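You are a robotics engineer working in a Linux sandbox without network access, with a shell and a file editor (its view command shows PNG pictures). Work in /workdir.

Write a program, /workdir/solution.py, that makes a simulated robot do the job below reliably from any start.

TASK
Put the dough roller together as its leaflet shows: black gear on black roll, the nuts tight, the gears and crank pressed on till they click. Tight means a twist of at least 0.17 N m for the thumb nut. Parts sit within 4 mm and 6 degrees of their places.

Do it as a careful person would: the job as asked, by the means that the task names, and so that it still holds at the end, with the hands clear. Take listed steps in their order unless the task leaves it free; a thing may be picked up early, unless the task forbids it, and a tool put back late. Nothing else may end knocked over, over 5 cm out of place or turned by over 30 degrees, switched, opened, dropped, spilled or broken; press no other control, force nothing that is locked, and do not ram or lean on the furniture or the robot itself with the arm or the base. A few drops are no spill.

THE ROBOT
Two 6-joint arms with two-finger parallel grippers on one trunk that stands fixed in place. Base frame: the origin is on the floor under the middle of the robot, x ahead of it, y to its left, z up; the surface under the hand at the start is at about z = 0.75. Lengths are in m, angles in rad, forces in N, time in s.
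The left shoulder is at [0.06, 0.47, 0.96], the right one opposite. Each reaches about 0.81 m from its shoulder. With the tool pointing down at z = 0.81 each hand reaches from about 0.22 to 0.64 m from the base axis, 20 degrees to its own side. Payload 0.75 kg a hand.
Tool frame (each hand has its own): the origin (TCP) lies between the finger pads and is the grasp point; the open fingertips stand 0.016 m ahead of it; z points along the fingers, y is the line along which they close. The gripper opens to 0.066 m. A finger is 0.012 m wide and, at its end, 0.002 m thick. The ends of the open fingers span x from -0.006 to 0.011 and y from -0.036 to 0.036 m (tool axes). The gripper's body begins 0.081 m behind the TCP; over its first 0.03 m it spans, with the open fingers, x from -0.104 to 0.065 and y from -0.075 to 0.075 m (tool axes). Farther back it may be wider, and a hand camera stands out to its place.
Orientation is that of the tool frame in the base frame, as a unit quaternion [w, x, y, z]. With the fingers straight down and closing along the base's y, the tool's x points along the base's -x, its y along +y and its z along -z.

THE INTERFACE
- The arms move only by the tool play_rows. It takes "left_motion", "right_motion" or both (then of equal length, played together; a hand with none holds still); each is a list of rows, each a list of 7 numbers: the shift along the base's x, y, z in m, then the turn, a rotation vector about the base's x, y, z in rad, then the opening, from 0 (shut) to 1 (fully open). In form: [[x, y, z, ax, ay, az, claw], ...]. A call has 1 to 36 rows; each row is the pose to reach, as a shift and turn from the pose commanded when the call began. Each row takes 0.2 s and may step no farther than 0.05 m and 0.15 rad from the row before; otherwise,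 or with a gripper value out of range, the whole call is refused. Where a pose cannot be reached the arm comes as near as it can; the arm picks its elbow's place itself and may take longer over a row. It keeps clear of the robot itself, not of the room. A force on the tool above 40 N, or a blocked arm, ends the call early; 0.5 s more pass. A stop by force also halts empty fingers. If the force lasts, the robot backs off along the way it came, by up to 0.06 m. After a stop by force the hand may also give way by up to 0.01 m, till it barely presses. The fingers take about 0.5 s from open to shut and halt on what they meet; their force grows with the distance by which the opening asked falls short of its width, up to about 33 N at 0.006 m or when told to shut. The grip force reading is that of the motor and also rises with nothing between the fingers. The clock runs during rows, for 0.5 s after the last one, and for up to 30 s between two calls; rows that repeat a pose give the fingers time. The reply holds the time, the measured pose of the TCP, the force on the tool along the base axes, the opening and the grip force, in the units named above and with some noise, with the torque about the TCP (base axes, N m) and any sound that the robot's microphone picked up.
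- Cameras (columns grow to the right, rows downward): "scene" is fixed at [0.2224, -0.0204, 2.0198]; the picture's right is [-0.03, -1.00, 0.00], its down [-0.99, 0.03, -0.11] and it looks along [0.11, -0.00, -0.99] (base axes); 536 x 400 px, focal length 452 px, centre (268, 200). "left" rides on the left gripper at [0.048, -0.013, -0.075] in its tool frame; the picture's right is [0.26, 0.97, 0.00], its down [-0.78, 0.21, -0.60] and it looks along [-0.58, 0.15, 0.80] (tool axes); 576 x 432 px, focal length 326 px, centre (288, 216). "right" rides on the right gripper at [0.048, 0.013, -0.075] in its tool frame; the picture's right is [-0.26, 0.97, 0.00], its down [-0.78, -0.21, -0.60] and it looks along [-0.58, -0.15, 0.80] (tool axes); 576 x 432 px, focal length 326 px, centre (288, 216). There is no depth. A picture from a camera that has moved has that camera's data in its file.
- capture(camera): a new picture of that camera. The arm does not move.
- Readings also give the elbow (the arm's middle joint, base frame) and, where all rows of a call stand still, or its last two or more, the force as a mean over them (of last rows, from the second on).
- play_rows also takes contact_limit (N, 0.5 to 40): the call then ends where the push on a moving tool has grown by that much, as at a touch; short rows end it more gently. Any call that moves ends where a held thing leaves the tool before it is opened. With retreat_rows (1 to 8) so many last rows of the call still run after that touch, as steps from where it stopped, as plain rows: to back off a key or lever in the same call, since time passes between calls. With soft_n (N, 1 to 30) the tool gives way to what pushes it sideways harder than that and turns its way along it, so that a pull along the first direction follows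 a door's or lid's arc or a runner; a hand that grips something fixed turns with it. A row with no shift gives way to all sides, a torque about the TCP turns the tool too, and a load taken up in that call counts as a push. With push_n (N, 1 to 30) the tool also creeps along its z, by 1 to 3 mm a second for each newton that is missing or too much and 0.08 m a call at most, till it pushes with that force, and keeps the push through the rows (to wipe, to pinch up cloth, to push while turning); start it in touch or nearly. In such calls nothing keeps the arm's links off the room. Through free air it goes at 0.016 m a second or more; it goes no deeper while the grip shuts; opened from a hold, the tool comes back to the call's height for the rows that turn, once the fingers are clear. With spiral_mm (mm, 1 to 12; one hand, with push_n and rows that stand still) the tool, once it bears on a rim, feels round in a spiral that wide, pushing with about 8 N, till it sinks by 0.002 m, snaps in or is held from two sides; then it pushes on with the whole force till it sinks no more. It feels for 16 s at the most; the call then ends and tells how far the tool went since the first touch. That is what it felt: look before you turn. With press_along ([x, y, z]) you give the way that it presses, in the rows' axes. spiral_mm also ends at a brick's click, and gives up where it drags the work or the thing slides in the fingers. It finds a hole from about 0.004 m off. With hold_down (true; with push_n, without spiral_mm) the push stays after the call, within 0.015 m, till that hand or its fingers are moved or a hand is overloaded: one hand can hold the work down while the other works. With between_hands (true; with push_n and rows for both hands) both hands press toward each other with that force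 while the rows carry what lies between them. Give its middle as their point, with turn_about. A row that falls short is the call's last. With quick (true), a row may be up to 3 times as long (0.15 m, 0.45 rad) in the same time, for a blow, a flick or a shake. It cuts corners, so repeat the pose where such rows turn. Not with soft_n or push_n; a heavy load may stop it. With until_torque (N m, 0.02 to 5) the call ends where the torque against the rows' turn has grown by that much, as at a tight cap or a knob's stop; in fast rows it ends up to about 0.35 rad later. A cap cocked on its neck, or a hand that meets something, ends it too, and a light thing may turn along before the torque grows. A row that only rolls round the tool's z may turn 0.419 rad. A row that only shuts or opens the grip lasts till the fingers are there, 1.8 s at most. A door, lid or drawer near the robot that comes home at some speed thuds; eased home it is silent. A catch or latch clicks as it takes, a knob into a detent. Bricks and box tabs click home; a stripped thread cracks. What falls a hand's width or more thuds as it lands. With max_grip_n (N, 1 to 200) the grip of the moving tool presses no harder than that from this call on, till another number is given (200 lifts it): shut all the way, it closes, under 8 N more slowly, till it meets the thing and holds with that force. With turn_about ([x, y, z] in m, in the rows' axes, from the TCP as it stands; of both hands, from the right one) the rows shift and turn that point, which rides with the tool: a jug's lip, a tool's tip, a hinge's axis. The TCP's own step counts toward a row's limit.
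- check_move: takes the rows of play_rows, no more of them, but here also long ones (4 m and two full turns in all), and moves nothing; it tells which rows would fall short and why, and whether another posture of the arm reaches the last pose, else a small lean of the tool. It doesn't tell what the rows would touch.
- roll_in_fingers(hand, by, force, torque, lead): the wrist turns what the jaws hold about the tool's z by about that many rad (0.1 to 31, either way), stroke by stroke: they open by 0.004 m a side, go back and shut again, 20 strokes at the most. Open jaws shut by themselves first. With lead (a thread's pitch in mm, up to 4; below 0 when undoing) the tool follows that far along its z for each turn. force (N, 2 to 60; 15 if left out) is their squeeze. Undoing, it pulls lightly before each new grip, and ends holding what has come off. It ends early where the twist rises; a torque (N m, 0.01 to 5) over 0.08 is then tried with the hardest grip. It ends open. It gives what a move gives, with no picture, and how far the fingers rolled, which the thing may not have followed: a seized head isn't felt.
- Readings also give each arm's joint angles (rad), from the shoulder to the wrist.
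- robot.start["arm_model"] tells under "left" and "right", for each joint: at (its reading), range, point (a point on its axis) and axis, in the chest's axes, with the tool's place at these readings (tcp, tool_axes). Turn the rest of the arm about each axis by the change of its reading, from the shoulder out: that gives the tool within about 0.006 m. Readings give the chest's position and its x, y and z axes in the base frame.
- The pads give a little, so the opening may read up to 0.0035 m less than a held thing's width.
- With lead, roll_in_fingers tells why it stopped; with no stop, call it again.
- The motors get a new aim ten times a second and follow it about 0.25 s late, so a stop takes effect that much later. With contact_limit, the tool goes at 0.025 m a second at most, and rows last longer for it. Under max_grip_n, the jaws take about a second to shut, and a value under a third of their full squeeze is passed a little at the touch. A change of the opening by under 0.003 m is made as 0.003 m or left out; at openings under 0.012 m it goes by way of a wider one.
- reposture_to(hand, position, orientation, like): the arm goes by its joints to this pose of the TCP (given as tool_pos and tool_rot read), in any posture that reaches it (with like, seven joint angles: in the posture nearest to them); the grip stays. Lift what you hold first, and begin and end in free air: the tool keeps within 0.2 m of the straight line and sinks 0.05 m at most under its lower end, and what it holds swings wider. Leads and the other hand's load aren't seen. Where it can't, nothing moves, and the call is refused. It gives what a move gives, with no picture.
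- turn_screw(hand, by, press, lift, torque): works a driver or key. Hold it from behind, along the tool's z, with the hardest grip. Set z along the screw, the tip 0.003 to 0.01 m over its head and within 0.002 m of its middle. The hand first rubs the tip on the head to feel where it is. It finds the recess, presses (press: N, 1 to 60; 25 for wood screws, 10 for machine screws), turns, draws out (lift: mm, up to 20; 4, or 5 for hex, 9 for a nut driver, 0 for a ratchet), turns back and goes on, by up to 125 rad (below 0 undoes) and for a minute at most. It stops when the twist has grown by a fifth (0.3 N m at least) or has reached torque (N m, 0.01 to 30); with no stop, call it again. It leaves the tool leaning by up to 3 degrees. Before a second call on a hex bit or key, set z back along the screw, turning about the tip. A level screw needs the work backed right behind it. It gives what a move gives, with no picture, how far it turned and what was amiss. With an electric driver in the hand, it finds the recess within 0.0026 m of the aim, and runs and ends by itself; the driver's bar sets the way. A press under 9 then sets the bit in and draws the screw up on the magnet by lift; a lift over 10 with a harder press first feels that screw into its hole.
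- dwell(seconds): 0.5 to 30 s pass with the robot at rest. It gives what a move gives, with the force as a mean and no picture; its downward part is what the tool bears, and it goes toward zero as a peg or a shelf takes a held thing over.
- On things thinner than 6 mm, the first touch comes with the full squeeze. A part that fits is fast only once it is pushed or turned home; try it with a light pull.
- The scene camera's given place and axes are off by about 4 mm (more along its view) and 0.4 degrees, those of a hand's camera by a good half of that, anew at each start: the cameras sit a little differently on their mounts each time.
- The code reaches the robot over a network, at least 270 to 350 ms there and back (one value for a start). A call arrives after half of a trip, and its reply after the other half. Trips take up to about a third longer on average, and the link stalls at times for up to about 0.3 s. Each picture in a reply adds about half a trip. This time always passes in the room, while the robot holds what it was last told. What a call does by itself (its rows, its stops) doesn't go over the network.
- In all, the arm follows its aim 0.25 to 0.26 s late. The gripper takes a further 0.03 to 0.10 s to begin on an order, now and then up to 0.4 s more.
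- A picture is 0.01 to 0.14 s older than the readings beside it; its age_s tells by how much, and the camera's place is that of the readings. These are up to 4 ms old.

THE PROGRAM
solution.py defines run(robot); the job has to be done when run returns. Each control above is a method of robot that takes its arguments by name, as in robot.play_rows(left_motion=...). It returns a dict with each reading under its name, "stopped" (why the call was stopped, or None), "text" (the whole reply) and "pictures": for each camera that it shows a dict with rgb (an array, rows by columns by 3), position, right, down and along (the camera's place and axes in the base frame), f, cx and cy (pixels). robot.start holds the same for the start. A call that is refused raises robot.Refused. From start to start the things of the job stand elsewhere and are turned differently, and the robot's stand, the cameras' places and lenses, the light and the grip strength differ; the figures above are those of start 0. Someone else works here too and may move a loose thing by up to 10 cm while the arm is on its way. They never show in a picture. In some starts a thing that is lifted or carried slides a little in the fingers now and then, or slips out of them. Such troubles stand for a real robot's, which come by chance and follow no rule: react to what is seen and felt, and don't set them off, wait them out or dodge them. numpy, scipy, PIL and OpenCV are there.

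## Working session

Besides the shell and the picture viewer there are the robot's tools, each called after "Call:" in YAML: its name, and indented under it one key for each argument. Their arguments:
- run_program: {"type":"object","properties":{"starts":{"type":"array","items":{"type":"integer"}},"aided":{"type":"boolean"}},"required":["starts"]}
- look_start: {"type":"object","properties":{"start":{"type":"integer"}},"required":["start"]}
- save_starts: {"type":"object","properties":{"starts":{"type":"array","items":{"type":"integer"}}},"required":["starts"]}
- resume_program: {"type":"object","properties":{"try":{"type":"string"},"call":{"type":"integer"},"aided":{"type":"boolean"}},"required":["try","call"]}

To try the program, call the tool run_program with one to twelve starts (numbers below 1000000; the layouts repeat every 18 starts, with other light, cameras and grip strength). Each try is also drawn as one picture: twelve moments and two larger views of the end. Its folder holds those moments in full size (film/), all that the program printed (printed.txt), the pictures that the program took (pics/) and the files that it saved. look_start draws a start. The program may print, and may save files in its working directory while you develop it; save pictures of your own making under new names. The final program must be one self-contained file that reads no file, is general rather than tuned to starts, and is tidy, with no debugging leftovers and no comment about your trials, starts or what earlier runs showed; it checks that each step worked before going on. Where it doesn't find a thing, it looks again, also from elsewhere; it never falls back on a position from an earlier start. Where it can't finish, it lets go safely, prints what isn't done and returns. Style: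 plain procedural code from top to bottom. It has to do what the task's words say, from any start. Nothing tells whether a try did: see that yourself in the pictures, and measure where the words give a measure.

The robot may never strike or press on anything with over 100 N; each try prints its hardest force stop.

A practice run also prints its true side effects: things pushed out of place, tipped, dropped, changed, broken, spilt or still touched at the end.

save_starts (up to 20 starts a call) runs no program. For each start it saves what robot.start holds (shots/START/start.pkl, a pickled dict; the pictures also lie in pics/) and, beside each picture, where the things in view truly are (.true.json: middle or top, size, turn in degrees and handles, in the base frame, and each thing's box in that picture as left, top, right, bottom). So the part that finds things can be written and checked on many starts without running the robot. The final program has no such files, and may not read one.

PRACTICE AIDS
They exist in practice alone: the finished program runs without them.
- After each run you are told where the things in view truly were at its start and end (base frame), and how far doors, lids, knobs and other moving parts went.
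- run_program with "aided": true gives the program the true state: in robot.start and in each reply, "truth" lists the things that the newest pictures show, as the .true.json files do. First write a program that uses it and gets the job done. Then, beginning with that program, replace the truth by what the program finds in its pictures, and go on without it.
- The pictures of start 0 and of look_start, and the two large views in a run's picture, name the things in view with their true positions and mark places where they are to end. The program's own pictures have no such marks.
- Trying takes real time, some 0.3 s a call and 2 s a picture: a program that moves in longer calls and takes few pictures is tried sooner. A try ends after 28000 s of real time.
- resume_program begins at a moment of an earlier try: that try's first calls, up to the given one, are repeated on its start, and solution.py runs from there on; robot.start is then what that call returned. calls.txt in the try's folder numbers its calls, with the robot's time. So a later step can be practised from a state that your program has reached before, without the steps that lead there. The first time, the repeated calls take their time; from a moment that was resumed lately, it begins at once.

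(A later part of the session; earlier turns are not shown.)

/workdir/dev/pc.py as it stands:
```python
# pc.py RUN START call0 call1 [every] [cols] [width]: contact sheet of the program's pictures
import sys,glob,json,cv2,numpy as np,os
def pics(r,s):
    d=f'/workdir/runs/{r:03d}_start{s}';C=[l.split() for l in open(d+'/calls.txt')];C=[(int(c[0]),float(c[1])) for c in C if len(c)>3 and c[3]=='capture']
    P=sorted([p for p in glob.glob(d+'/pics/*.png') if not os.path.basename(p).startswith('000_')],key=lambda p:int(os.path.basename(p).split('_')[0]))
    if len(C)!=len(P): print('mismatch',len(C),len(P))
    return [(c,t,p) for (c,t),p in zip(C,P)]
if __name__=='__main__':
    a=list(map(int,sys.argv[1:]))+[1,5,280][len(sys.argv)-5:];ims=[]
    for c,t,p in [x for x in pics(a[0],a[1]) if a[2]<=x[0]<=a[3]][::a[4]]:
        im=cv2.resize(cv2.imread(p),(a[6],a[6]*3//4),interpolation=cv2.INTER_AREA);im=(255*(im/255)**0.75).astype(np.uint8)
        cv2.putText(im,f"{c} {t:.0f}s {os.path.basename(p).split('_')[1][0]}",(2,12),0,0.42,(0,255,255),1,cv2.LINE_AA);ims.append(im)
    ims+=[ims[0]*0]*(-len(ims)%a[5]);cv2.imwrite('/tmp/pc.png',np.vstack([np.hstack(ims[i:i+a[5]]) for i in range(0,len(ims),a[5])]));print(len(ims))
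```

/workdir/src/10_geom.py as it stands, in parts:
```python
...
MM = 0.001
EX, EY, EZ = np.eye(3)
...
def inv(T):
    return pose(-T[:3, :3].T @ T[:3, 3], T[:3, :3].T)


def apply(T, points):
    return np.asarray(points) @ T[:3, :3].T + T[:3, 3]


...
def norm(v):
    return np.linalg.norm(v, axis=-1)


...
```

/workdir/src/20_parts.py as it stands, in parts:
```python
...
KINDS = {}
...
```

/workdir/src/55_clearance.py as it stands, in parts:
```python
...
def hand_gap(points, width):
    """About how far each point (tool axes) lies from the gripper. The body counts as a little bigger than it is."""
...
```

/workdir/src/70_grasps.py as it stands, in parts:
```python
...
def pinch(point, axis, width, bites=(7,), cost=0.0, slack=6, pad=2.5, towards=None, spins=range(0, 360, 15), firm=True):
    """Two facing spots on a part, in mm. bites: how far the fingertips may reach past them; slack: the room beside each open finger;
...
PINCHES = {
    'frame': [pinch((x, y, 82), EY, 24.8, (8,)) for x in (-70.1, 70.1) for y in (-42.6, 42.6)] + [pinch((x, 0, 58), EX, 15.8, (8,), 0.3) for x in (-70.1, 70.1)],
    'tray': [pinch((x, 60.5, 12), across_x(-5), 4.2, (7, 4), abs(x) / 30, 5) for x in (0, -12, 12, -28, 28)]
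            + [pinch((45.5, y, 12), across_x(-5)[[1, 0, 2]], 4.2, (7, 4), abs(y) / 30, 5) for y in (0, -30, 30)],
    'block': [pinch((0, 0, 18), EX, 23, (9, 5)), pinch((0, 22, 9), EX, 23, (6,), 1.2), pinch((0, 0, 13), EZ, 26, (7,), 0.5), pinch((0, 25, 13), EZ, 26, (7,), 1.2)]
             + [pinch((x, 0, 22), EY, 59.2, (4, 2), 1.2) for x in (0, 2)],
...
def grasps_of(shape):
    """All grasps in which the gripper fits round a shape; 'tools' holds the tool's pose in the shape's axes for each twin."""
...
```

View /tmp/pc.png

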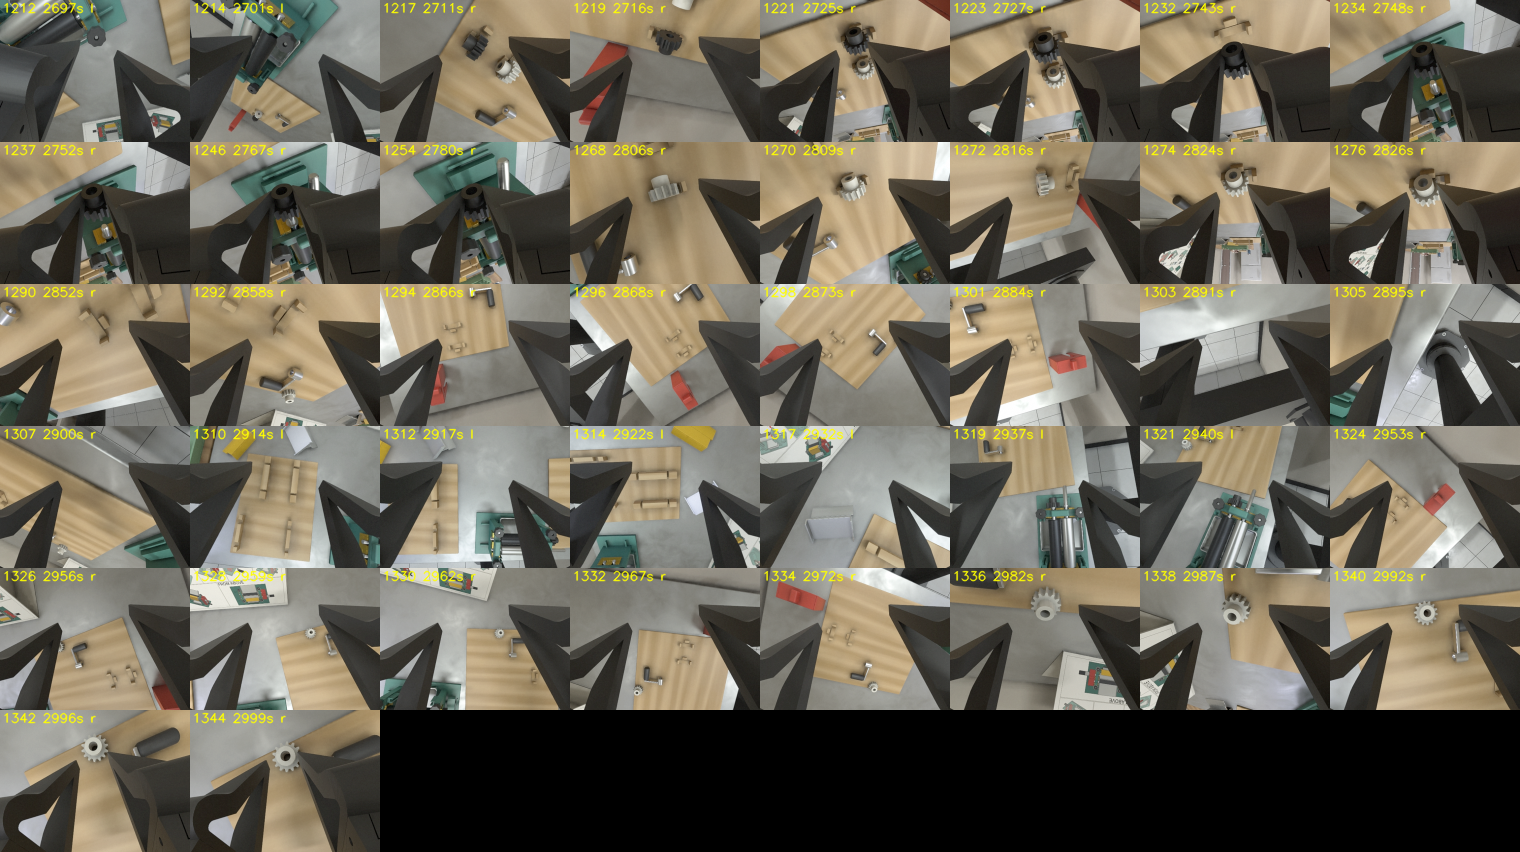

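```bash
cd /workdir && grep -n "gear board\|def gear\|'white gear'\|'crank'" -A2 src/20_parts.py | cut -c1-260; sed -n 1274,1290p runs/041_start2001/calls.txt | awk '{printf "%s %s %s; ", $1,$2,substr($4,1,3)}'; echo; for f in runs/03[67]_*/trace.txt; do awk '/PLAN white gear/{p=1} p&&/PLAN white|sight|at grasp|grip|held|SETB|lower/{print} /held|SETB/{p=0}' $f | sed -E 's/\[[0-9]+ [0-9]+s cpu[0-9]+ p[0-9]+\]//; s/ +/ /g; s/\[ /[/g; s/([0-9]\.[0-9])[0-9]+( |\])/\1\2/g; s/PLAN white gear//' | grep -v sight | cut -c1-62 | tr '\n' '|' | cut -c1-200 | sed "s/^/${f:5:3} ${f:14:4}/"; echo; done | grep .; python3 - <<'E'
import sys; sys.path.insert(0,'dev')
from pc import *
P={c:p for c,t,p in pics(41,2001)}
ims=[]
for c,x,y in ((1268,170,50),(1270,170,40),(1272,220,30),(1274,160,20),(1276,160,50),(1290,200,20)):
    im=cv2.imread(P[c])[y:y+190,x:x+250];ims.append(cv2.resize((255*(im/255)**0.8).astype(np.uint8),None,fx=2,fy=2,interpolation=cv2.INTER_CUBIC))
cv2.imwrite('/tmp/a.png',np.vstack([np.hstack(ims[:3]),np.hstack(ims[3:])]))
E
```

```text
63:    define('crank', [rod(0, 9.6, 10.5, 54, (0, -52)), rod(0, 9.9, 0, 20.5), box(5, 9.5, -7, 7, -58, 0)], ['black', 'steel', 'steel'], 1.5,
64-           holes=[(0, 5.2, 20.5, (0, 0), 1), (0, 5.2, 0, (0, 0), -1)], rests=(EY, -EY), tilts=(12, 24))
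65-
--
82:    define('gear board', [box(-169.2, 169.2, -164.1, 164.1, 0, 8)] + cradles, 'wood', 5, yaw_step=2)
83-    define('leaflet', [prism(0, [(0, 0), (175, 0), (151, 264.5)], -211.7, 211.7)], 'white', 8, yaw_step=2)
84-
1274 2823.6 cap; 1275 2825.9 pla; 1276 2826.2 cap; 1277 2828.0 pla; 1278 2829.7 pla; 1279 2831.3 pla; 1280 2833.7 pla; 1281 2835.4 pla; 1282 2837.0 pla; 1283 2838.6 pla; 1284 2840.3 pla; 1285 2841.7 pla; 1286 2842.9 pla; 1287 2844.3 pla; 1288 2847.0 pla; 1289 2851.6 pla; 1290 2851.9 cap; 
036 1008  0.8 right [20.3 0. 0. ] [-0.0 0.5 -0.8 ] [0.8 0.2 -0.4] [87.| SETBACK the white gear is not where it was|  0.8 right [20.3 0. 0. ] [-0.0 0.6 -0.7] [0.8 0.2 -0.4] [87. | SETBACK the white gear is not
036 1014  0.5 right [20.3 0. 0. ] [0.1 0.5 -0.8] [0.7 0.4 -0.4] [87. -| at grasp [-0.2 0.3 -0.8] | grip 18.8 of 20.7| held 0.3 0.3 [141] 11 [-2.9 0.0 0.8 -0.0 0.1 -0.0] [-4.1 0.1 |
036 1016  0.5 right [20.3 0. 0. ] [0.0 0.5 -0.8] [0.7 0.4 -0.4] [87. -| at grasp [1.2 -0.3 1.3] | grip 18.6 of 20.7| held 0.1 0.3 [131] 11 [0.4 0.0 0.8 -0.0 -0.0 -0.0] [-5. -0.5 |
036 1017  0.7 right [20.3 0. 0. ] [0.2 0.5 -0.8] [0.7 0.5 -0.4] [87. -| at grasp [0.3 0.0 0.7] | grip 18.5 of 20.7| held 0.3 0.4 [135] 11 [-1.7 -0.2 0.5 -0.0 -0.0 -0.0] [-2.2 0.|
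036 1019  0.7 right [20.3 0. 0. ] [-0.1 0.5 -0.8] [0.7 0.4 -0.4] [87. | at grasp [0.5 -0.2 -0.1] | grip 18.7 of 20.7| held 0.1 0.4 [134] 11 [0.2 0.1 1.1 0.0 -0.0 0.0] [-5.0 -0.6 2|
036 1020  0.5 right [20.3 0. 0. ] [0.2 0.5 -0.8] [0.7 0.4 -0.4] [87. -| at grasp [0.0 0.8 -0.1 ] | grip 18.7 of 20.7| held 0.1 0.2 [134] 11 [-1.4 0.0 0.0 0. 0.0 0.0] [-6.8 0.0 2.3|
036 1022  0.6 right [20.3 0. 0. ] [0.2 0.5 -0.8] [0.7 0.5 -0.4] [87. -| at grasp [1.7 -0.8 2.7] | grip 18.7 of 20.7| held 0.4 0.4 [134] 11 [-1. -0.3 0.4 0. -0.1 0.0] [-1.6 -0.2 0|
036 1023  0.7 right [20.3 0. 0. ] [0.0 0.5 -0.8] [0.6 0.5 -0.6] [87. -| at grasp [-0.8 -0.3 -0.4] | grip 18.6 of 20.7| held 0.1 0.4 [132] 11 [0.2 0.0 0.8 -0. 0.0 -0. ] [-5.5 -0.2 2|
036 1024  0.6 right [20.3 0. 0. ] [-0.2 0.5 -0.8] [0.7 0.4 -0.4] [87. | at grasp [-0.0 -0.1 -0.9] | grip 18.8 of 20.7| held 0.4 0.4 [138] 11 [-1.0 -0.2 0.7 -0.0 -0.1 -0.0] [-1.5 -0|
036 1038  0.6 right [20.3 0. 0. ] [0.0 0.5 -0.8] [0.7 0.5 -0.4] [87. -| at grasp [1.5 -0.0 2.0] | grip 18.5 of 20.7| held 0.4 0.4 [131] 11 [-2.2 -0.2 0.2 -0.0 -0.1 -0.0] [-2.7 -0|
036 1056  0.5 right [20.3 0. 0. ] [0.1 0.5 -0.8] [0.7 0.5 -0.4] [87. -| at grasp [-0.0 0.5 0.7] | grip 27.3 of 20.7| SETBACK the fingers missed the white gear|  5.5 right [6. 0. 0.] [0.5 0.4 -0.7] [0. 0.7 -0.
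037 1027  0.5 right [20.3 0. 0. ] [0.2 0.5 -0.8] [0.7 0.5 -0.4] [87. -| at grasp [0.9 0.5 3.0] | grip 18.9 of 20.7| held 0.1 0.4 [134] 17 [-0.1 0.0 0.0 -0.0 0.0 -0.0] [-5.4 0.5 |
037 1028  0.6 right [20.3 0. 0. ] [0.0 0.5 -0.8] [0.7 0.4 -0.4] [87. -| at grasp [-0.1 0.1 1.0] | grip 18.5 of 20.7| held 0.3 0.4 [134] 17 [-2.8 -0.1 0.3 -0. -0.0 -0.0] [-4.2 -0.|
037 1029  0.6 right [20.3 0. 0. ] [0.0 0.5 -0.8] [0.7 0.5 -0.4] [87. -| at grasp [-0.4 -0.5 -0.1] | grip 18.5 of 20.7| held 0.3 0.4 [132] 17 [-1.3 -0.2 0.8 -0. -0.0 -0. ] [-2.2 -0.|
037 1030  0.5 right [20.3 0. 0. ] [0.1 0.5 -0.8] [0.7 0.5 -0.4] [87. -| at grasp [-0.2 0.2 -0.2] | grip 18.4 of 20.7| held 0.1 0.3 [132] 17 [-0.6 0.1 0.0 0.0 0.0 0.0] [-7.4 -0.0 3|
037 1031  0.6 right [20.3 0. 0. ] [0.2 0.5 -0.8] [0.7 0.5 -0.4] [87. -| at grasp [-0.5 0.3 -0.1 ] | grip 18.7 of 20.7| held 0.1 0.3 [132] 17 [0.2 -0.2 -0.3 -0.0 0.0 -0.0] [-9.1 -0.|
037 1033  0.5 right [20.3 0. 0. ] [0.1 0.5 -0.8] [0.7 0.5 -0.4] [87. -| at grasp [-0.6 -0.2 0.0] | grip 18.8 of 20.7| held 0.3 0.4 [137] 17 [-2.1 -0.1 -0.2 -0.0 -0.0 -0.0] [-4.1 0|
037 1036  0.6 right [20.3 0. 0. ] [0.1 0.5 -0.8] [0.7 0.5 -0.4] [87. -| at grasp [0.6 -0.4 0.0] | grip 18.8 of 20.7| held 0.2 0.2 [133] 17 [-0.3 -0.1 0.7 -0.0 0.1 -0.0] [-5.8 0.1|
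037 1039  0.5 right [20.3 0. 0. ] [0.2 0.5 -0.8] [0.7 0.5 -0.4] [87. -| at grasp [3.1 -0.6 4.4] | grip 18.8 of 20.7| held 0.3 0.3 [137] 17 [-0.1 -0.3 1.2 -0.0 -0.0 -0.0] [-0.2 -0|
037 1040  0.8 right [20.3 0. 0. ] [0.1 0.5 -0.8 ] [0.8 0.2 -0.4] [87. | at grasp [0.1 0.0 0.6] | grip 18.5 of 20.7| held 0.1 0.4 [127] 17 [1.5 -0.0 1.2 0. 0.0 0.0] [-8. -0.4 3.0|
037 1043  0.7 right [20.3 0. 0. ] [0.0 0.5 -0.8] [0.7 0.5 -0.4] [87. -| at grasp [0.5 0.2 0.5] | grip 27.4 of 20.7| SETBACK the fingers missed the white gear|  0.9 right [20.3 0. 0. ] [-0.1 0.5 -0.8] [0.7 0.5
037 1074  0.5 right [20.3 0. 0. ] [0.2 0.5 -0.8] [0.7 0.5 -0.4] [87. -| at grasp [1.8 0.2 3.1] | grip 18.7 of 20.7| held 0.4 0.4 [133] 17 [-2.6 -0.1 -0.2 -0.0 -0.0 -0.0] [-2.7 -|
037 1092  0.7 right [20.3 0. 0. ] [0.2 0.5 -0.8] [0.7 0.5 -0.4] [87. -| at grasp [-0.0 0.8 0.2 ] | grip 18.9 of 20.7| held 0.4 0.4 [136] 17 [-2.8 -0.1 0.5 -0.0 0.0 -0.0] [-3.1 0.4|
```

View /tmp/a.png

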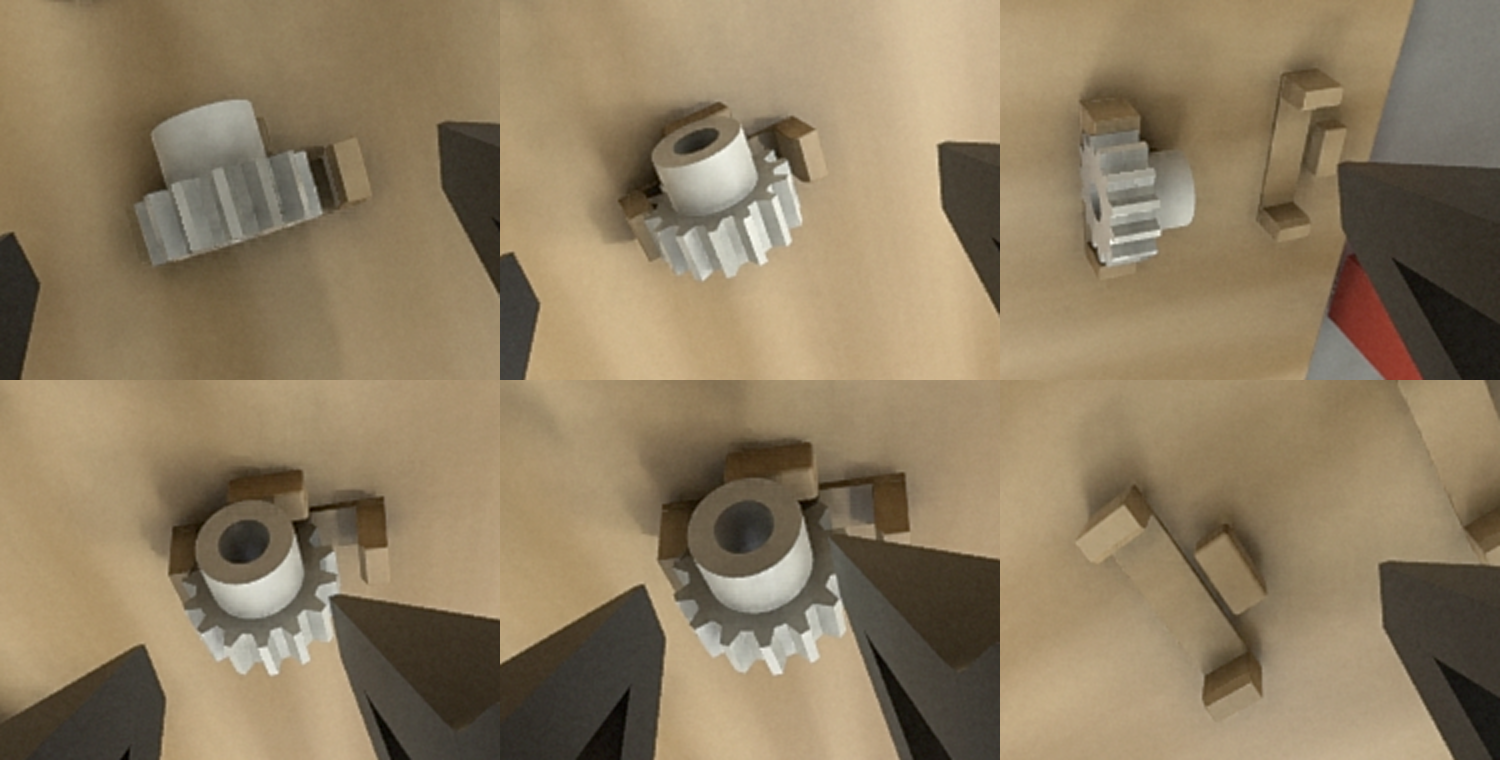

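```bash
cd /workdir && grep -n "gear" src/20_parts.py | cut -c1-220; for f in runs/03[67]_*/trace.txt; do awk '/PLAN black gear/{p=1} p&&/PLAN black|sight|at grasp|grip|held|SETB|lower/{print} p&&/held|SETB/{exit}' $f | sed -E 's/\[[0-9]+ [0-9]+s cpu[0-9]+ p[0-9]+\]//; s/ +/ /g; s/\[ /[/g; s/([0-9]\.[0-9])[0-9]+( |\])/\1\2/g; s/PLAN black gear//; s/right \[20.3 0. 0. \]//' | grep -v sight | cut -c1-78 | tr '\n' '|' | cut -c1-200 | sed "s/^/${f:5:3} ${f:14:4}/"; echo; done | grep . | head -12; for f in runs/03[2-7]_*/trace.txt; do awk '/PLAN crank/{p=1;pl=$0;n=0} p&&/press/{n++;pr=$0} /STEP crank/{print pl "|" n "|" pr "|" $NF}' $f | sed -E 's/\[[0-9]+ [0-9]+s cpu[0-9]+ p[0-9]+\]//g; s/ +/ /g; s/\[ /[/g; s/([0-9]\.[0-9])[0-9]+( |\])/\1\2/g; s/PLAN crank//' | awk -F'|' -v f="${f:5:3} ${f:14:4}" '{print f, substr($1,1,62), $2, substr($3,1,22), $4}'; done
```

```text
4:# All parts are drawn in the frame's axes: x along the rolls toward the gears, y toward the idler roll, z up.
56:        define(colour + ' gear', [rod(0, radius, 0, 12), rod(0, radius - 6.95, 12, 24.2)], colour, 1.2, rests=(EZ, EX, -EX), tilts=(20,),
82:    define('gear board', [box(-169.2, 169.2, -164.1, 164.1, 0, 8)] + cradles, 'wood', 5, yaw_step=2)
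036 1008  0.8  [-0.2 0.2 -0.9] [-0.2 0.2 -0.9] [87. 15.5]| at grasp [0.2 -0.3 -0.1] | grip 18.9 of 20.7| held 0.6 0.6 [129] 1 [-0.5 -0.1 0.1 0.0 0.0 0.0] [-0.5 -0.5 1.0 0.2 1.5 0.9] |
036 1014  1.0  [0.0 0.2 -0.9] [-0.2 0.2 -0.9] [87. 15.5]| at grasp [0.7 0.1 0.5] | grip 18.6 of 20.7| held 0.6 0.6 [126] 1 [-0.2 -0.1 0.1 -0.0 0. -0.0] [-0.3 0.0 0.2 -0.2 -0.0 -0.|
036 1016  0.8  [0.2 0.2 -0.9] [-0.4 0.2 -0.8] [87. 15.5]| at grasp [0.0 -0.1 -0.1 ] | grip 18.9 of 20.7| held 0.5 0.6 [132] 1 [-1.2 -0.2 -0.5 -0.0 0.2 -0.0] [-1.1 0.1 0.2 -0.3 2.2 -1|
036 1017  1.2  [0.3 0.2 -0.9] [-0.4 0.2 -0.8] [87. 15.5]| at grasp [-0.3 -0.1 0.2] | grip 18.8 of 20.7| held 0.6 0.6 [130] 1 [-0.7 -0.0 -0.0 0.0 0.0 0.0] [-0.6 -0.7 0.9 0.4 1.8 1.5]|
036 1019  0.9  [0.0 0.2 -0.9] [-0.4 0.2 -0.8] [87. 15.5]| at grasp [-0.0 -0.9 -0.1] | grip 18.7 of 20.7| held 0.6 0.6 [129] 1 [-0.0 -0.2 0.0 -0.0 0. -0.0] [0.0 0.2 0.5 -0.3 1.1 -1.2 |
036 1020  0.6  [0.2 0.2 -0.9] [-0.4 0.2 -0.8] [87. 15.5]| at grasp [0.0 0.4 -0.0] | grip 18.9 of 20.7| held 0.5 0.6 [133] 11 [-2.2 -0.0 -0.3 -0.0 0.2 -0.0] [-2.3 0.2 0.5 -0.3 2.0 -|
036 1022  1.9  [0.0 0.2 -0.9] [-0. 0.2 -0.9] [87. 15.5]| at grasp [1.3 -0.6 1.1] | grip 18.5 of 20.7| held 0.8 0.9 [85] 1 [-0.2 -0.3 -0.1 0.0 0.1 -0.3] [-0.3 -0.5 0.3 0.2 0.9 -0.7|
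036 1023  0.7  [0.3 0.2 -0.9] [-0.6 0.2 -0.6] [87. 15.5]| at grasp [-0.1 0.4 -0.0] | grip 18.6 of 20.7| held 0.8 0.8 [161] 1 [0.8 -0.0 -0.1 -0.0 -0.3 0.1] [0.7 -0.1 0.1 -0.0 -0.5 0.|
036 1024  0.7  [-0.4 0.2 -0.8] [-0.4 0.2 -0.8] [87. 15.5]| at grasp [0.2 -0.3 0.0] | grip 18.6 of 20.7| held 0.6 0.6 [128] 1 [0.3 -0.0 0.2 -0. -0.0 -0.0] [0.3 -0.0 0.2 -0.0 -0.1 -0.|
036 1038  0.7  [-0.3 0.2 -0.9] [-0.2 0.2 -0.9] [87. 15.5]| at grasp [0.2 0.2 0.2 ] | grip 18.7 of 20.7| held 0.6 0.6 [130] 1 [-2.3 -0.1 -0.2 0. 0.1 0.0] [-2.4 -0.1 0.6 -0.0 1.6 -0.1|
036 1056  0.9  [0.0 0.2 -0.9] [-0.2 0.2 -0.9] [87. 15.5]| at grasp [0.1 -0.8 -0.2] | grip 18.6 of 20.7| held 0.6 0.6 [131] 1 [-1.5 -0.1 -0.2 0.0 0.0 0.1 ] [-1.7 -0.8 0.0 0.5 0.3 1.8|
037 1027  1.6  [0.1 0.2 -0.9] [-0.4 0.2 -0.8] [87. 15.5]| at grasp [0.3 0.5 0.9] | grip 18.9 of 20.7| held 0.1 0.3 [128] 17 [-0.4 0.3 1.2 -0. 0.0 -0.0] [-7.4 0.0 1.9 0.0 0.2 0.1] |
032 38/t   2.4 right [22. 0. -52.] [-0.0 0.7 -0.7] [-0.4 0.7 -0.5 ] [11 10  press 14 left -5.8 F  done
032 40/t   2.4 right [22. 0. -52.] [-0.0 0.7 -0.7] [-0.4 0.7 -0.5 ] [11 14  press 26 left -12.3 F DONE
032 40/t   0.1 right [15.5 0. 0. ] [0.0 0.9 -0.2] [0.0 0.9 -0.2] [117.  8  press 20 left -14.1 F done
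032 41/t   3.7 right [42. 0. -52.] [-0. 0.2 -0.9] [-0.6 0.2 -0.6] [117. 10  press 12 left -9.5 F  done
032 42/t   2.4 right [22. 0. -52.] [-0.0 0.7 -0.7] [-0.4 0.7 -0.5 ] [11 8  press 12 left -7.5 F  done
032 43/t   2.4 right [22. 0. -52.] [-0. 0.7 -0.7] [-0.4 0.7 -0.5 ] [117 10  press 16 left -4.7 F  done
032 44/t   2.4 right [22. 0. -52.] [-0. 0.7 -0.7] [-0.4 0.7 -0.5 ] [117 8  press 8 left -4.7 F [ done
032 45/t   2.4 right [22. 0. -52.] [-0. 0.5 -0.8] [-0.6 0.5 -0.6] [117. 8  press 12 left -4.8 F  done
032 47/t   2.4 right [22. 0. -52.] [-0. 0.7 -0.7] [-0.4 0.7 -0.5 ] [117 11  press 16 left -5.7 F  done
032 48/t   2.4 right [22. 0. -52.] [-0.3 -0.6 -0.7] [-0.5 0.7 -0.5 ] [1 15  press 28 left -10.9 F done
032 63/t   2.4 right [22. 0. -52.] [-0.0 0.7 -0.7] [-0.5 0.7 -0.5 ] [11 17  press 34 left -25.1 F done
032 66/t   2.4 right [22. 0. -52.] [-0.3 -0.6 -0.7] [-0.5 0.6 -0.5 ] [1 11  press 18 left -10.5 F done
033 55/t   3.0 right [22. 0. -52.] [0. 0. -1.] [-0.2 -0. -0.9] [117. -1 7  press 12 left -6.7 F  done
033 56/t   2.4 right [22. 0. -52.] [-0.0 0.7 -0.7] [-0.4 0.7 -0.5 ] [11 14  press 20 left -11.1 F done
033 57/t   3.5 right [42. 0. -52.] [-0.0 0.5 -0.8] [-0.6 0.5 -0.6] [117 13  press 20 left -9.0 F  done
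033 58/t   2.4 right [22. 0. -52.] [-0.0 0.7 -0.7] [-0.5 0.7 -0.5 ] [11 8  press 12 left -4.4 F  done
033 59/t   3.7 right [42. 0. -52.] [-0. 0.2 -0.9] [-0.6 0.2 -0.6] [117. 8  press 12 left -5.8 F  done
033 61/t   2.4 right [22. 0. -52.] [-0.0 0.7 -0.7] [-0.4 0.7 -0.5 ] [11 15  press 28 left -11.0 F done
033 64/t   2.5 right [22. 0. -52.] [-0.0 0.5 -0.8] [-0.6 0.4 -0.6] [117 10  press 16 left -6.1 F  done
033 65/t   2.4 right [22. 0. -52.] [-0.0 0.7 -0.7] [-0.4 0.7 -0.5 ] [11 9  press 12 left -5.9 F  done
033 67/t   2.4 right [22. 0. -52.] [-0.5 0.0 -0.8] [-0.6 0.4 -0.6] [117 7  press 8 left -4.7 F [ done
033 72/t   2.4 right [22. 0. -52.] [-0.0 0.7 -0.7] [-0.4 0.7 -0.5 ] [11 16  press 28 left -10.1 F done
033 81/t   2.4 right [22. 0. -52.] [-0.0 0.7 -0.7] [-0.5 0.7 -0.5] [117 9  press 12 left -5.5 F  done
033 84/t   2.4 right [22. 0. -52.] [-0.3 -0.6 -0.7] [-0.5 0.7 -0.5 ] [1 9  press 12 left -5.5 F  done
036 1008   2.4 right [22. 0. -52.] [-0.0 0.7 -0.7] [-0.4 0.7 -0.5 ] [11 9  press 12 left -5.7 F  done
036 1014   2.4 right [22. 0. -52.] [-0.0 0.7 -0.7] [-0.4 0.7 -0.5 ] [11 8  press 8 left -4.1 F [ done
036 1016   2.4 right [22. 0. -52.] [-0.0 0.7 -0.7] [-0.4 0.7 -0.5 ] [11 10  press 12 left -6.0 F  done
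036 1017   2.4 right [42. 0. -52.] [0.0 0.7 -0.7] [-0.5 0.7 -0.5 ] [117 13  press 20 left -7.8 F  done
036 1019   2.4 right [22. 0. -52.] [0. 0.7 -0.7] [-0.4 0.7 -0.5 ] [117. 9  press 12 left -5.5 F  done
036 1020   2.4 right [22. 0. -52.] [-0.3 -0.6 -0.7] [-0.4 0.7 -0.5 ] [1 9  press 12 left -4.4 F  done
036 1022   2.4 right [42. 0. -52.] [-0.0 0.7 -0.7] [-0.5 0.7 -0.5 ] [11 12  press 16 left -11.2 F done
036 1023   2.4 right [42. 0. -52.] [-0.0 0.7 -0.7] [-0.5 0.7 -0.5 ] [11 11  press 16 left -5.9 F  done
036 1024   2.4 right [42. 0. -52.] [-0.0 0.7 -0.7] [-0.4 0.7 -0.5 ] [11 9  press 16 left -8.1 F  done
036 1038   2.4 right [22. 0. -52.] [-0.3 -0.6 -0.7] [-0.5 0.7 -0.5 ] [1 9  press 12 left -5.9 F  done
036 1056   2.4 right [22. 0. -52.] [-0.3 -0.6 -0.7] [-0.5 0.7 -0.5 ] [1 8  press 12 left -5.6 F  done
037 1027   2.4 right [22. 0. -52.] [-0.3 -0.6 -0.7] [-0.5 0.7 -0.5 ] [1 8  press 8 left -5.4 F [ done
037 1029   3.8 right [42. 0. -52.] [-0.0 0.5 -0.8] [-0.6 0.5 -0.6] [117 10  press 16 left -6.5 F  done
037 1030   2.4 right [22. 0. -52.] [-0.0 0.5 -0.8] [-0.6 0.5 -0.6] [117 8  press 16 left -6.6 F  done
037 1031   4.1 right [42. 0. -52.] [-0. 0.2 -0.9] [-0.6 0.2 -0.6] [117. 9  press 12 left -6.1 F  done
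037 1033   2.4 right [22. 0. -52.] [-0.0 0.7 -0.7] [-0.5 0.6 -0.5 ] [11 10  press 12 left -6.8 F  done
037 1036   2.4 right [22. 0. -52.] [-0.0 0.5 -0.8] [-0.6 0.4 -0.6] [117 14  press 26 left -12.0 F done
037 1039   2.4 right [22. 0. -52.] [-0.3 -0.6 -0.7] [-0.5 0.7 -0.5 ] [1 9  press 12 left -5.6 F  done
037 1040   2.4 right [22. 0. -52.] [0.0 0.7 -0.7] [-0.4 0.7 -0.5 ] [117 12  press 20 left -9.4 F  done
037 1043   2.4 right [22. 0. -52.] [-0.0 0.5 -0.8] [-0.6 0.4 -0.6] [117 11  press 12 left -4.4 F  done
037 1074   2.4 right [22. 0. -52.] [-0.3 -0.6 -0.7] [-0.5 0.6 -0.5 ] [1 8  press 12 left -5.5 F  done
037 1092   4.1 right [42. 0. -52.] [0.0 0.7 -0.7] [-0.5 0.7 -0.5 ] [117 9  press 12 left -7.8 F  done
```

```bash
cd /workdir && python3 dev/pc.py 41 2001 1491 1517 1 3 500; cat src/45_calibration.py | sed -n 1,200p | grep -n "def sight_frame" -A22; grep -n "def make_view" -A22 src/40_vision.py
```

```text
6
72:def sight_frame(frame, view):
73-    """Finds the frame in a picture whose camera's pose is only roughly known."""
74-    eye, middle = view['T'][:3, 3], apply(frame['T'], frame['shape']['middle'])
75-    guesses = np.array([nudged(frame['T'], np.r_[(middle - eye) * farther, unit(middle - eye) * roll], middle)
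76-                        for roll in np.linspace(-0.15, 0.15, 9) for farther in (-0.08, -0.04, 0, 0.04, 0.08)])
77-    fits = [fit([view], frame['shape'], T, belief([0.02] * 3 + [0.06] * 3), (9, 7, 5, 4, 3, 2))
78-            for _, T in scan(view, frame['shape'], guesses, 0.08, 3)]
79-    return sightings_of(frame, [view], max(fits, key=lambda found: found['edges'][0]))
66:def make_view(camera, picture):
67-    """A picture with its colour cast taken out, and where it was taken from."""
68-    arm = ARMS.get(camera)
69-    view = dict(arm=arm, f=picture['f'], centre=np.array([picture['cx'], picture['cy']]) - 0.5, given=camera_as_given(picture),
70-                size=np.array(picture['rgb'].shape[:2]), spread=(1.5 * MM, 0.0015), blur=1.0)
71-    if arm:
72-        view.update(width=arm['width'], spread=(0.7 * MM, 0.003))
73-    view['joints'] = {hand: ARMS[hand]['q'] for hand in ARMS}
74-    place_view(view)
75-    rgb = picture['rgb'].astype(np.float32) + 8
76-    logs = np.log(cv2.blur(rgb, (4, 4))[::4, ::4][view['free'][::4, ::4] > 0])
77-    tints, cast = logs - logs.mean(1, keepdims=True), CASTS.get(camera, np.zeros(3))
78-    for window in (0.12, 0.07) if camera in CASTS else (0.25, 0.12, 0.07):
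79-        grey = (norm(tints - cast) < window) & (logs.mean(1) > 4.2)
80-        cast = np.median(tints[grey], 0) if grey.sum() > 200 else cast
81-    CASTS.setdefault(camera, cast)
82-    view['image'] = np.clip(cv2.GaussianBlur(np.sqrt(rgb / np.exp(cast)) * 15, (0, 0), 0.7) + 0.5, 0, 255).astype(np.uint8)
83-    view['level'] = np.exp(np.percentile(logs.mean(1), 65))
84-    return view
85-
86-
87-def arm_balls(arm, q):
88-    """Balls that roughly fill the arm and its gripper."""
```

View /tmp/pc.png

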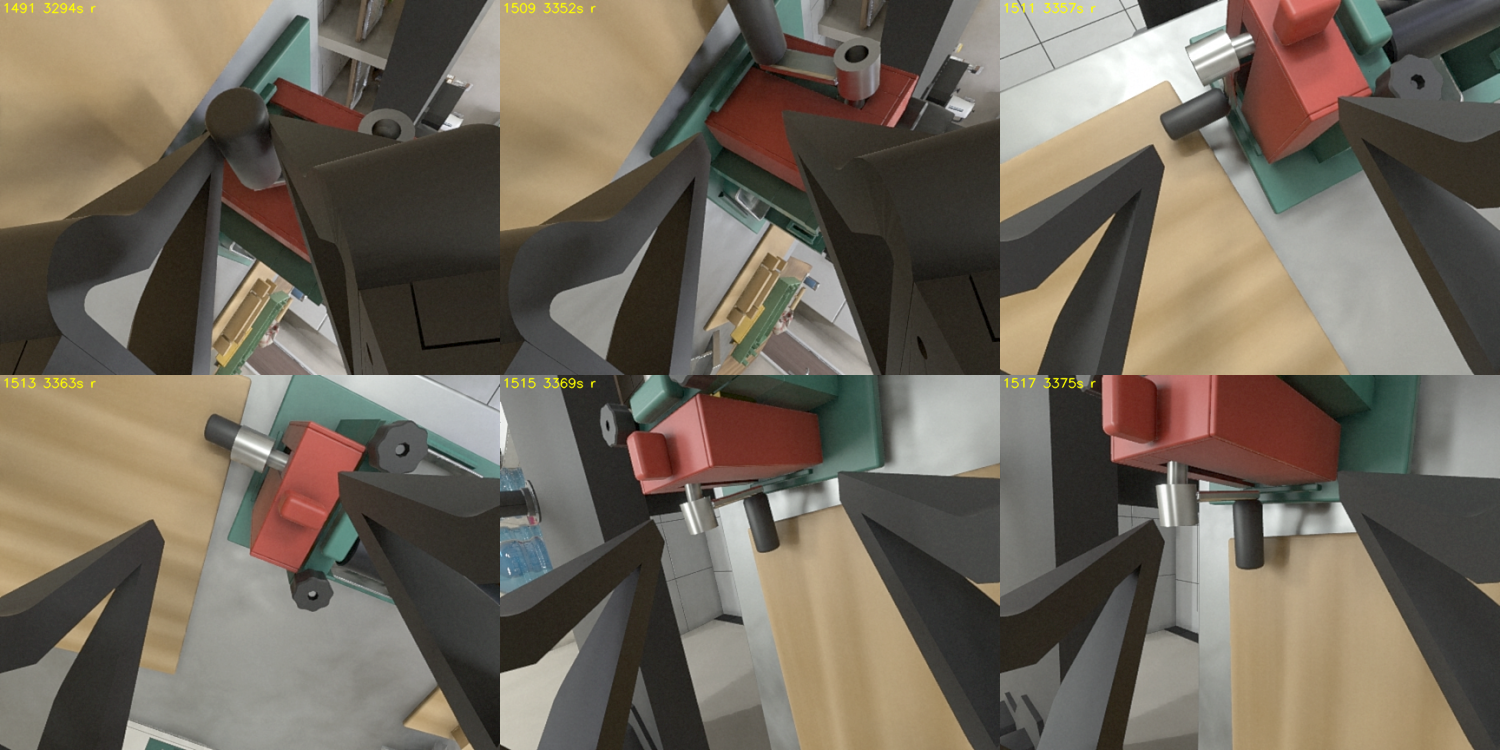

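```bash
cd /workdir && cat > dev/t20.py <<'E'
exec(open('dev/lib.py').read())
sh=KINDS['white gear']
for x in (20.3,22.6):
    PINCHES['white gear']=[pinch((x,0,0),EY,20.7,(5,3),0,4)];sh.pop('grasps',None);P=np.vstack([sh['edge'],sh['skin']]);P=P[(P[:,0]<0.0121)&(norm(P[:,1:])>0.011)]
    out=[]
    for g in grasps_of(sh):
        T=g['tools'][0];m=next(d for d in np.arange(-3,20,0.1) if d>19.8 or min(hand_gap(apply(inv(T),P+d*MM*EX),w).min() for w in (0.019,0.024,0.0287))<0)
        out.append(f"{np.degrees(np.arctan2(-T[0,2],T[0,0])):.0f}/{g['cost']:.1f}:{m:.1f}")
    print(x,' '.join(out))
E
python3 dev/t20.py; sed -n 50,66p src/20_parts.py | cut -c1-200; grep -n "def resting_turns" -A18 src/50_finding.py; grep -n "def settled" -A14 src/50_finding.py; grep -n "def find_landmark" -A22 src/50_finding.py
```

```text
20.3 165/0.0:1.7 165/0.3:2.2 150/0.3:2.0 135/0.3:2.4 120/0.3:3.0 105/0.0:2.1 105/0.3:4.1 90/0.0:3.3 90/0.3:5.3 75/0.0:2.6 75/0.3:4.4 60/0.0:1.9 60/0.3:3.7 45/0.0:1.9 45/0.3:3.4 30/0.0:2.2 30/0.3:3.2 15/0.0:0.9 15/0.3:1.6
22.6 -0/0.3:0.0 -180/0.0:1.7 -180/0.3:2.1 165/0.0:4.0 165/0.3:4.5 150/0.0:3.4 150/0.3:4.3 135/0.0:3.2 135/0.3:4.7 120/0.0:3.7 120/0.3:5.3 105/0.0:4.4 105/0.3:6.4 90/0.0:5.6 90/0.3:7.6 75/0.0:4.9 75/0.3:6.7 60/0.0:4.2 60/0.3:6.0 45/0.0:4.2 45/0.3:5.7 30/0.0:4.5 30/0.3:5.5 15/0.0:3.2 15/0.3:3.9
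           holes=[(2, 3.5, z, (0, y), facing) for y in (-44.1, 44.1) for z, facing in ((0, -1), (8, 1))], yaw_step=7.5, twofold=True)

    define('nut', [rod(2, 11.9, 5, 17, sides=8), rod(2, 8, 0, 5)], 'black', 1, holes=[(2, 3.3, 17, (0, 0), 1), (2, 3.3, 0, (0, 0), -1)],
           rests=(EZ, EX, -EZ, (5, 0, 4.2)), tilts=(20,), yaw_step=15, round_about=EZ)

    for colour, radius in (('white', 17.45), ('black', 17.2)):
        define(colour + ' gear', [rod(0, radius, 0, 12), rod(0, radius - 6.95, 12, 24.2)], colour, 1.2, rests=(EZ, EX, -EX), tilts=(20,),
               holes=[(0, 5.2, 24.2, (0, 0), 1), (0, 5.2, 0, (0, 0), -1)], round_about=EX)

    cover = [box(-15.7, 15.7, -39, 39, 94, 96.5), box(-9, 11, -5.7, 5.7, 96.5, 113), box(13.2, 15.7, -36.5, -23.3, 0, 94),
             box(13.2, 15.7, -8.2, 36.5, 0, 94), box(13.2, 15.7, -23.3, -8.2, 79.5, 94)]
    define('cover', cover + mirrored([box(-15.7, 15.7, 36.5, 39, 0, 94)], 1), 'red', 2.5, rests=(EZ, EX, -EX, EY, -EY), tilts=(12,))

    define('crank', [rod(0, 9.6, 10.5, 54, (0, -52)), rod(0, 9.9, 0, 20.5), box(5, 9.5, -7, 7, -58, 0)], ['black', 'steel', 'steel'], 1.5,
           holes=[(0, 5.2, 20.5, (0, 0), 1), (0, 5.2, 0, (0, 0), -1)], rests=(EY, -EY), tilts=(12, 24))

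    plate = [box(-55, 55, -1.9, 1.9, 0, 28.6)]
51:def resting_turns(shape):
52-    """All the ways in which a loose thing may be turned."""
53-    ups = []
54-    for rest in shape['rests']:
55-        for tilt in np.radians((0,) + shape['tilts']):
56-            for a in np.linspace(0, 2 * np.pi, 1 if tilt == 0 else 8, endpoint=False):
57-                up = upright_turn(rest).T @ (np.sin(tilt) * np.cos(a), np.sin(tilt) * np.sin(a), np.cos(tilt))
58-                axis = shape['round_about']
59-                gaps = [norm(up - u) if axis is None else abs(np.arccos(up @ axis * 0.9999) - np.arccos(u @ axis * 0.9999)) for u in ups]
60-                gaps += [norm(up * (-1, -1, 1) - u) for u in ups if shape['twofold']]
61-                if min(gaps, default=1) > 0.7 * np.radians(shape['tilts'][0]):
62-                    ups.append(up)
63-    yaws = turns(2, np.radians(np.arange(0, 360, shape['yaw_step'])))
64-    return np.concatenate([yaws @ upright_turn(up) for up in ups])
65-
66-
67-def resting_poses(shape, turned, eye, spot, floor):
68-    """The shape turned in these ways, resting on the floor, with its middle on the line from the eye to the spot."""
69-    heights = floor - ((shape['corners'] - shape['middle']) @ turned[:, 2].T).min(0)
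79:def settled(shape, T):
80-    """The pose put right by what is known of lying things: they touch what they lie on, and mostly lie flat."""
81-    rest = shape['rests'][np.argmax(shape['rests'] @ T[2, :3])]
82-    if shape['round_about'] is not None and abs(T[2, :3] @ shape['round_about']) < 0.7:
83-        rest = unit(T[2, :3] * (1 - shape['round_about']))
84-    points = np.vstack([shape['corners'], shape['edge']])
85-    if rest @ T[2, :3] > np.cos(0.09) and np.ptp(apply(T, points)[:, 2] - heights_of(apply(T, points))) < 0.001:
86-        T = nudged(T, np.r_[0, 0, 0, np.cross(T[:3, :3] @ rest, EZ)], apply(T, shape['middle']))
87-    height = heights_of(apply(T, points)).min()
88-    return shifted(T, -height * EZ) if -0.005 < height < 0.003 else T
89-
90-
91-def unexplained(view, colour, known):
92-    """Where the picture shows this colour (for steel: sharp edges) outside the things already known."""
93-    image, free = view['image'], without_leaflet(view)['free']
254:def find_landmark(scene, name, spot, reach, yaws):
255-    """Finds a big thing that stands flat on the table, near a spot of the scene picture."""
256-    shape = KINDS[name]
257-    guesses = lying_at(spot, np.radians(np.arange(-90 - yaws, -89 + yaws, shape['yaw_step'])))
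258-    fits = []
259-    for _, T in scan(scene, shape, guesses, reach, 3):
260-        T = resting_poses(shape, T[None, :3, :3], scene['T'][:3, 3], apply(T, shape['middle']), TABLE_Z)[0]
261-        T = lying_at(T[:3, 3], np.arctan2(T[1, 0], T[0, 0]))
262-        fits.append(judge([scene], shape, fit([scene], shape, T, belief(LYING_FLAT), (7, 5, 3, 2), doubt=3), ()))
263-    found = max(fits, key=quality_of)
264-    THINGS.append(dict(shape=shape, T=found['T'], state='fixed', quality=found['quality']))
265-    return THINGS[-1]
```

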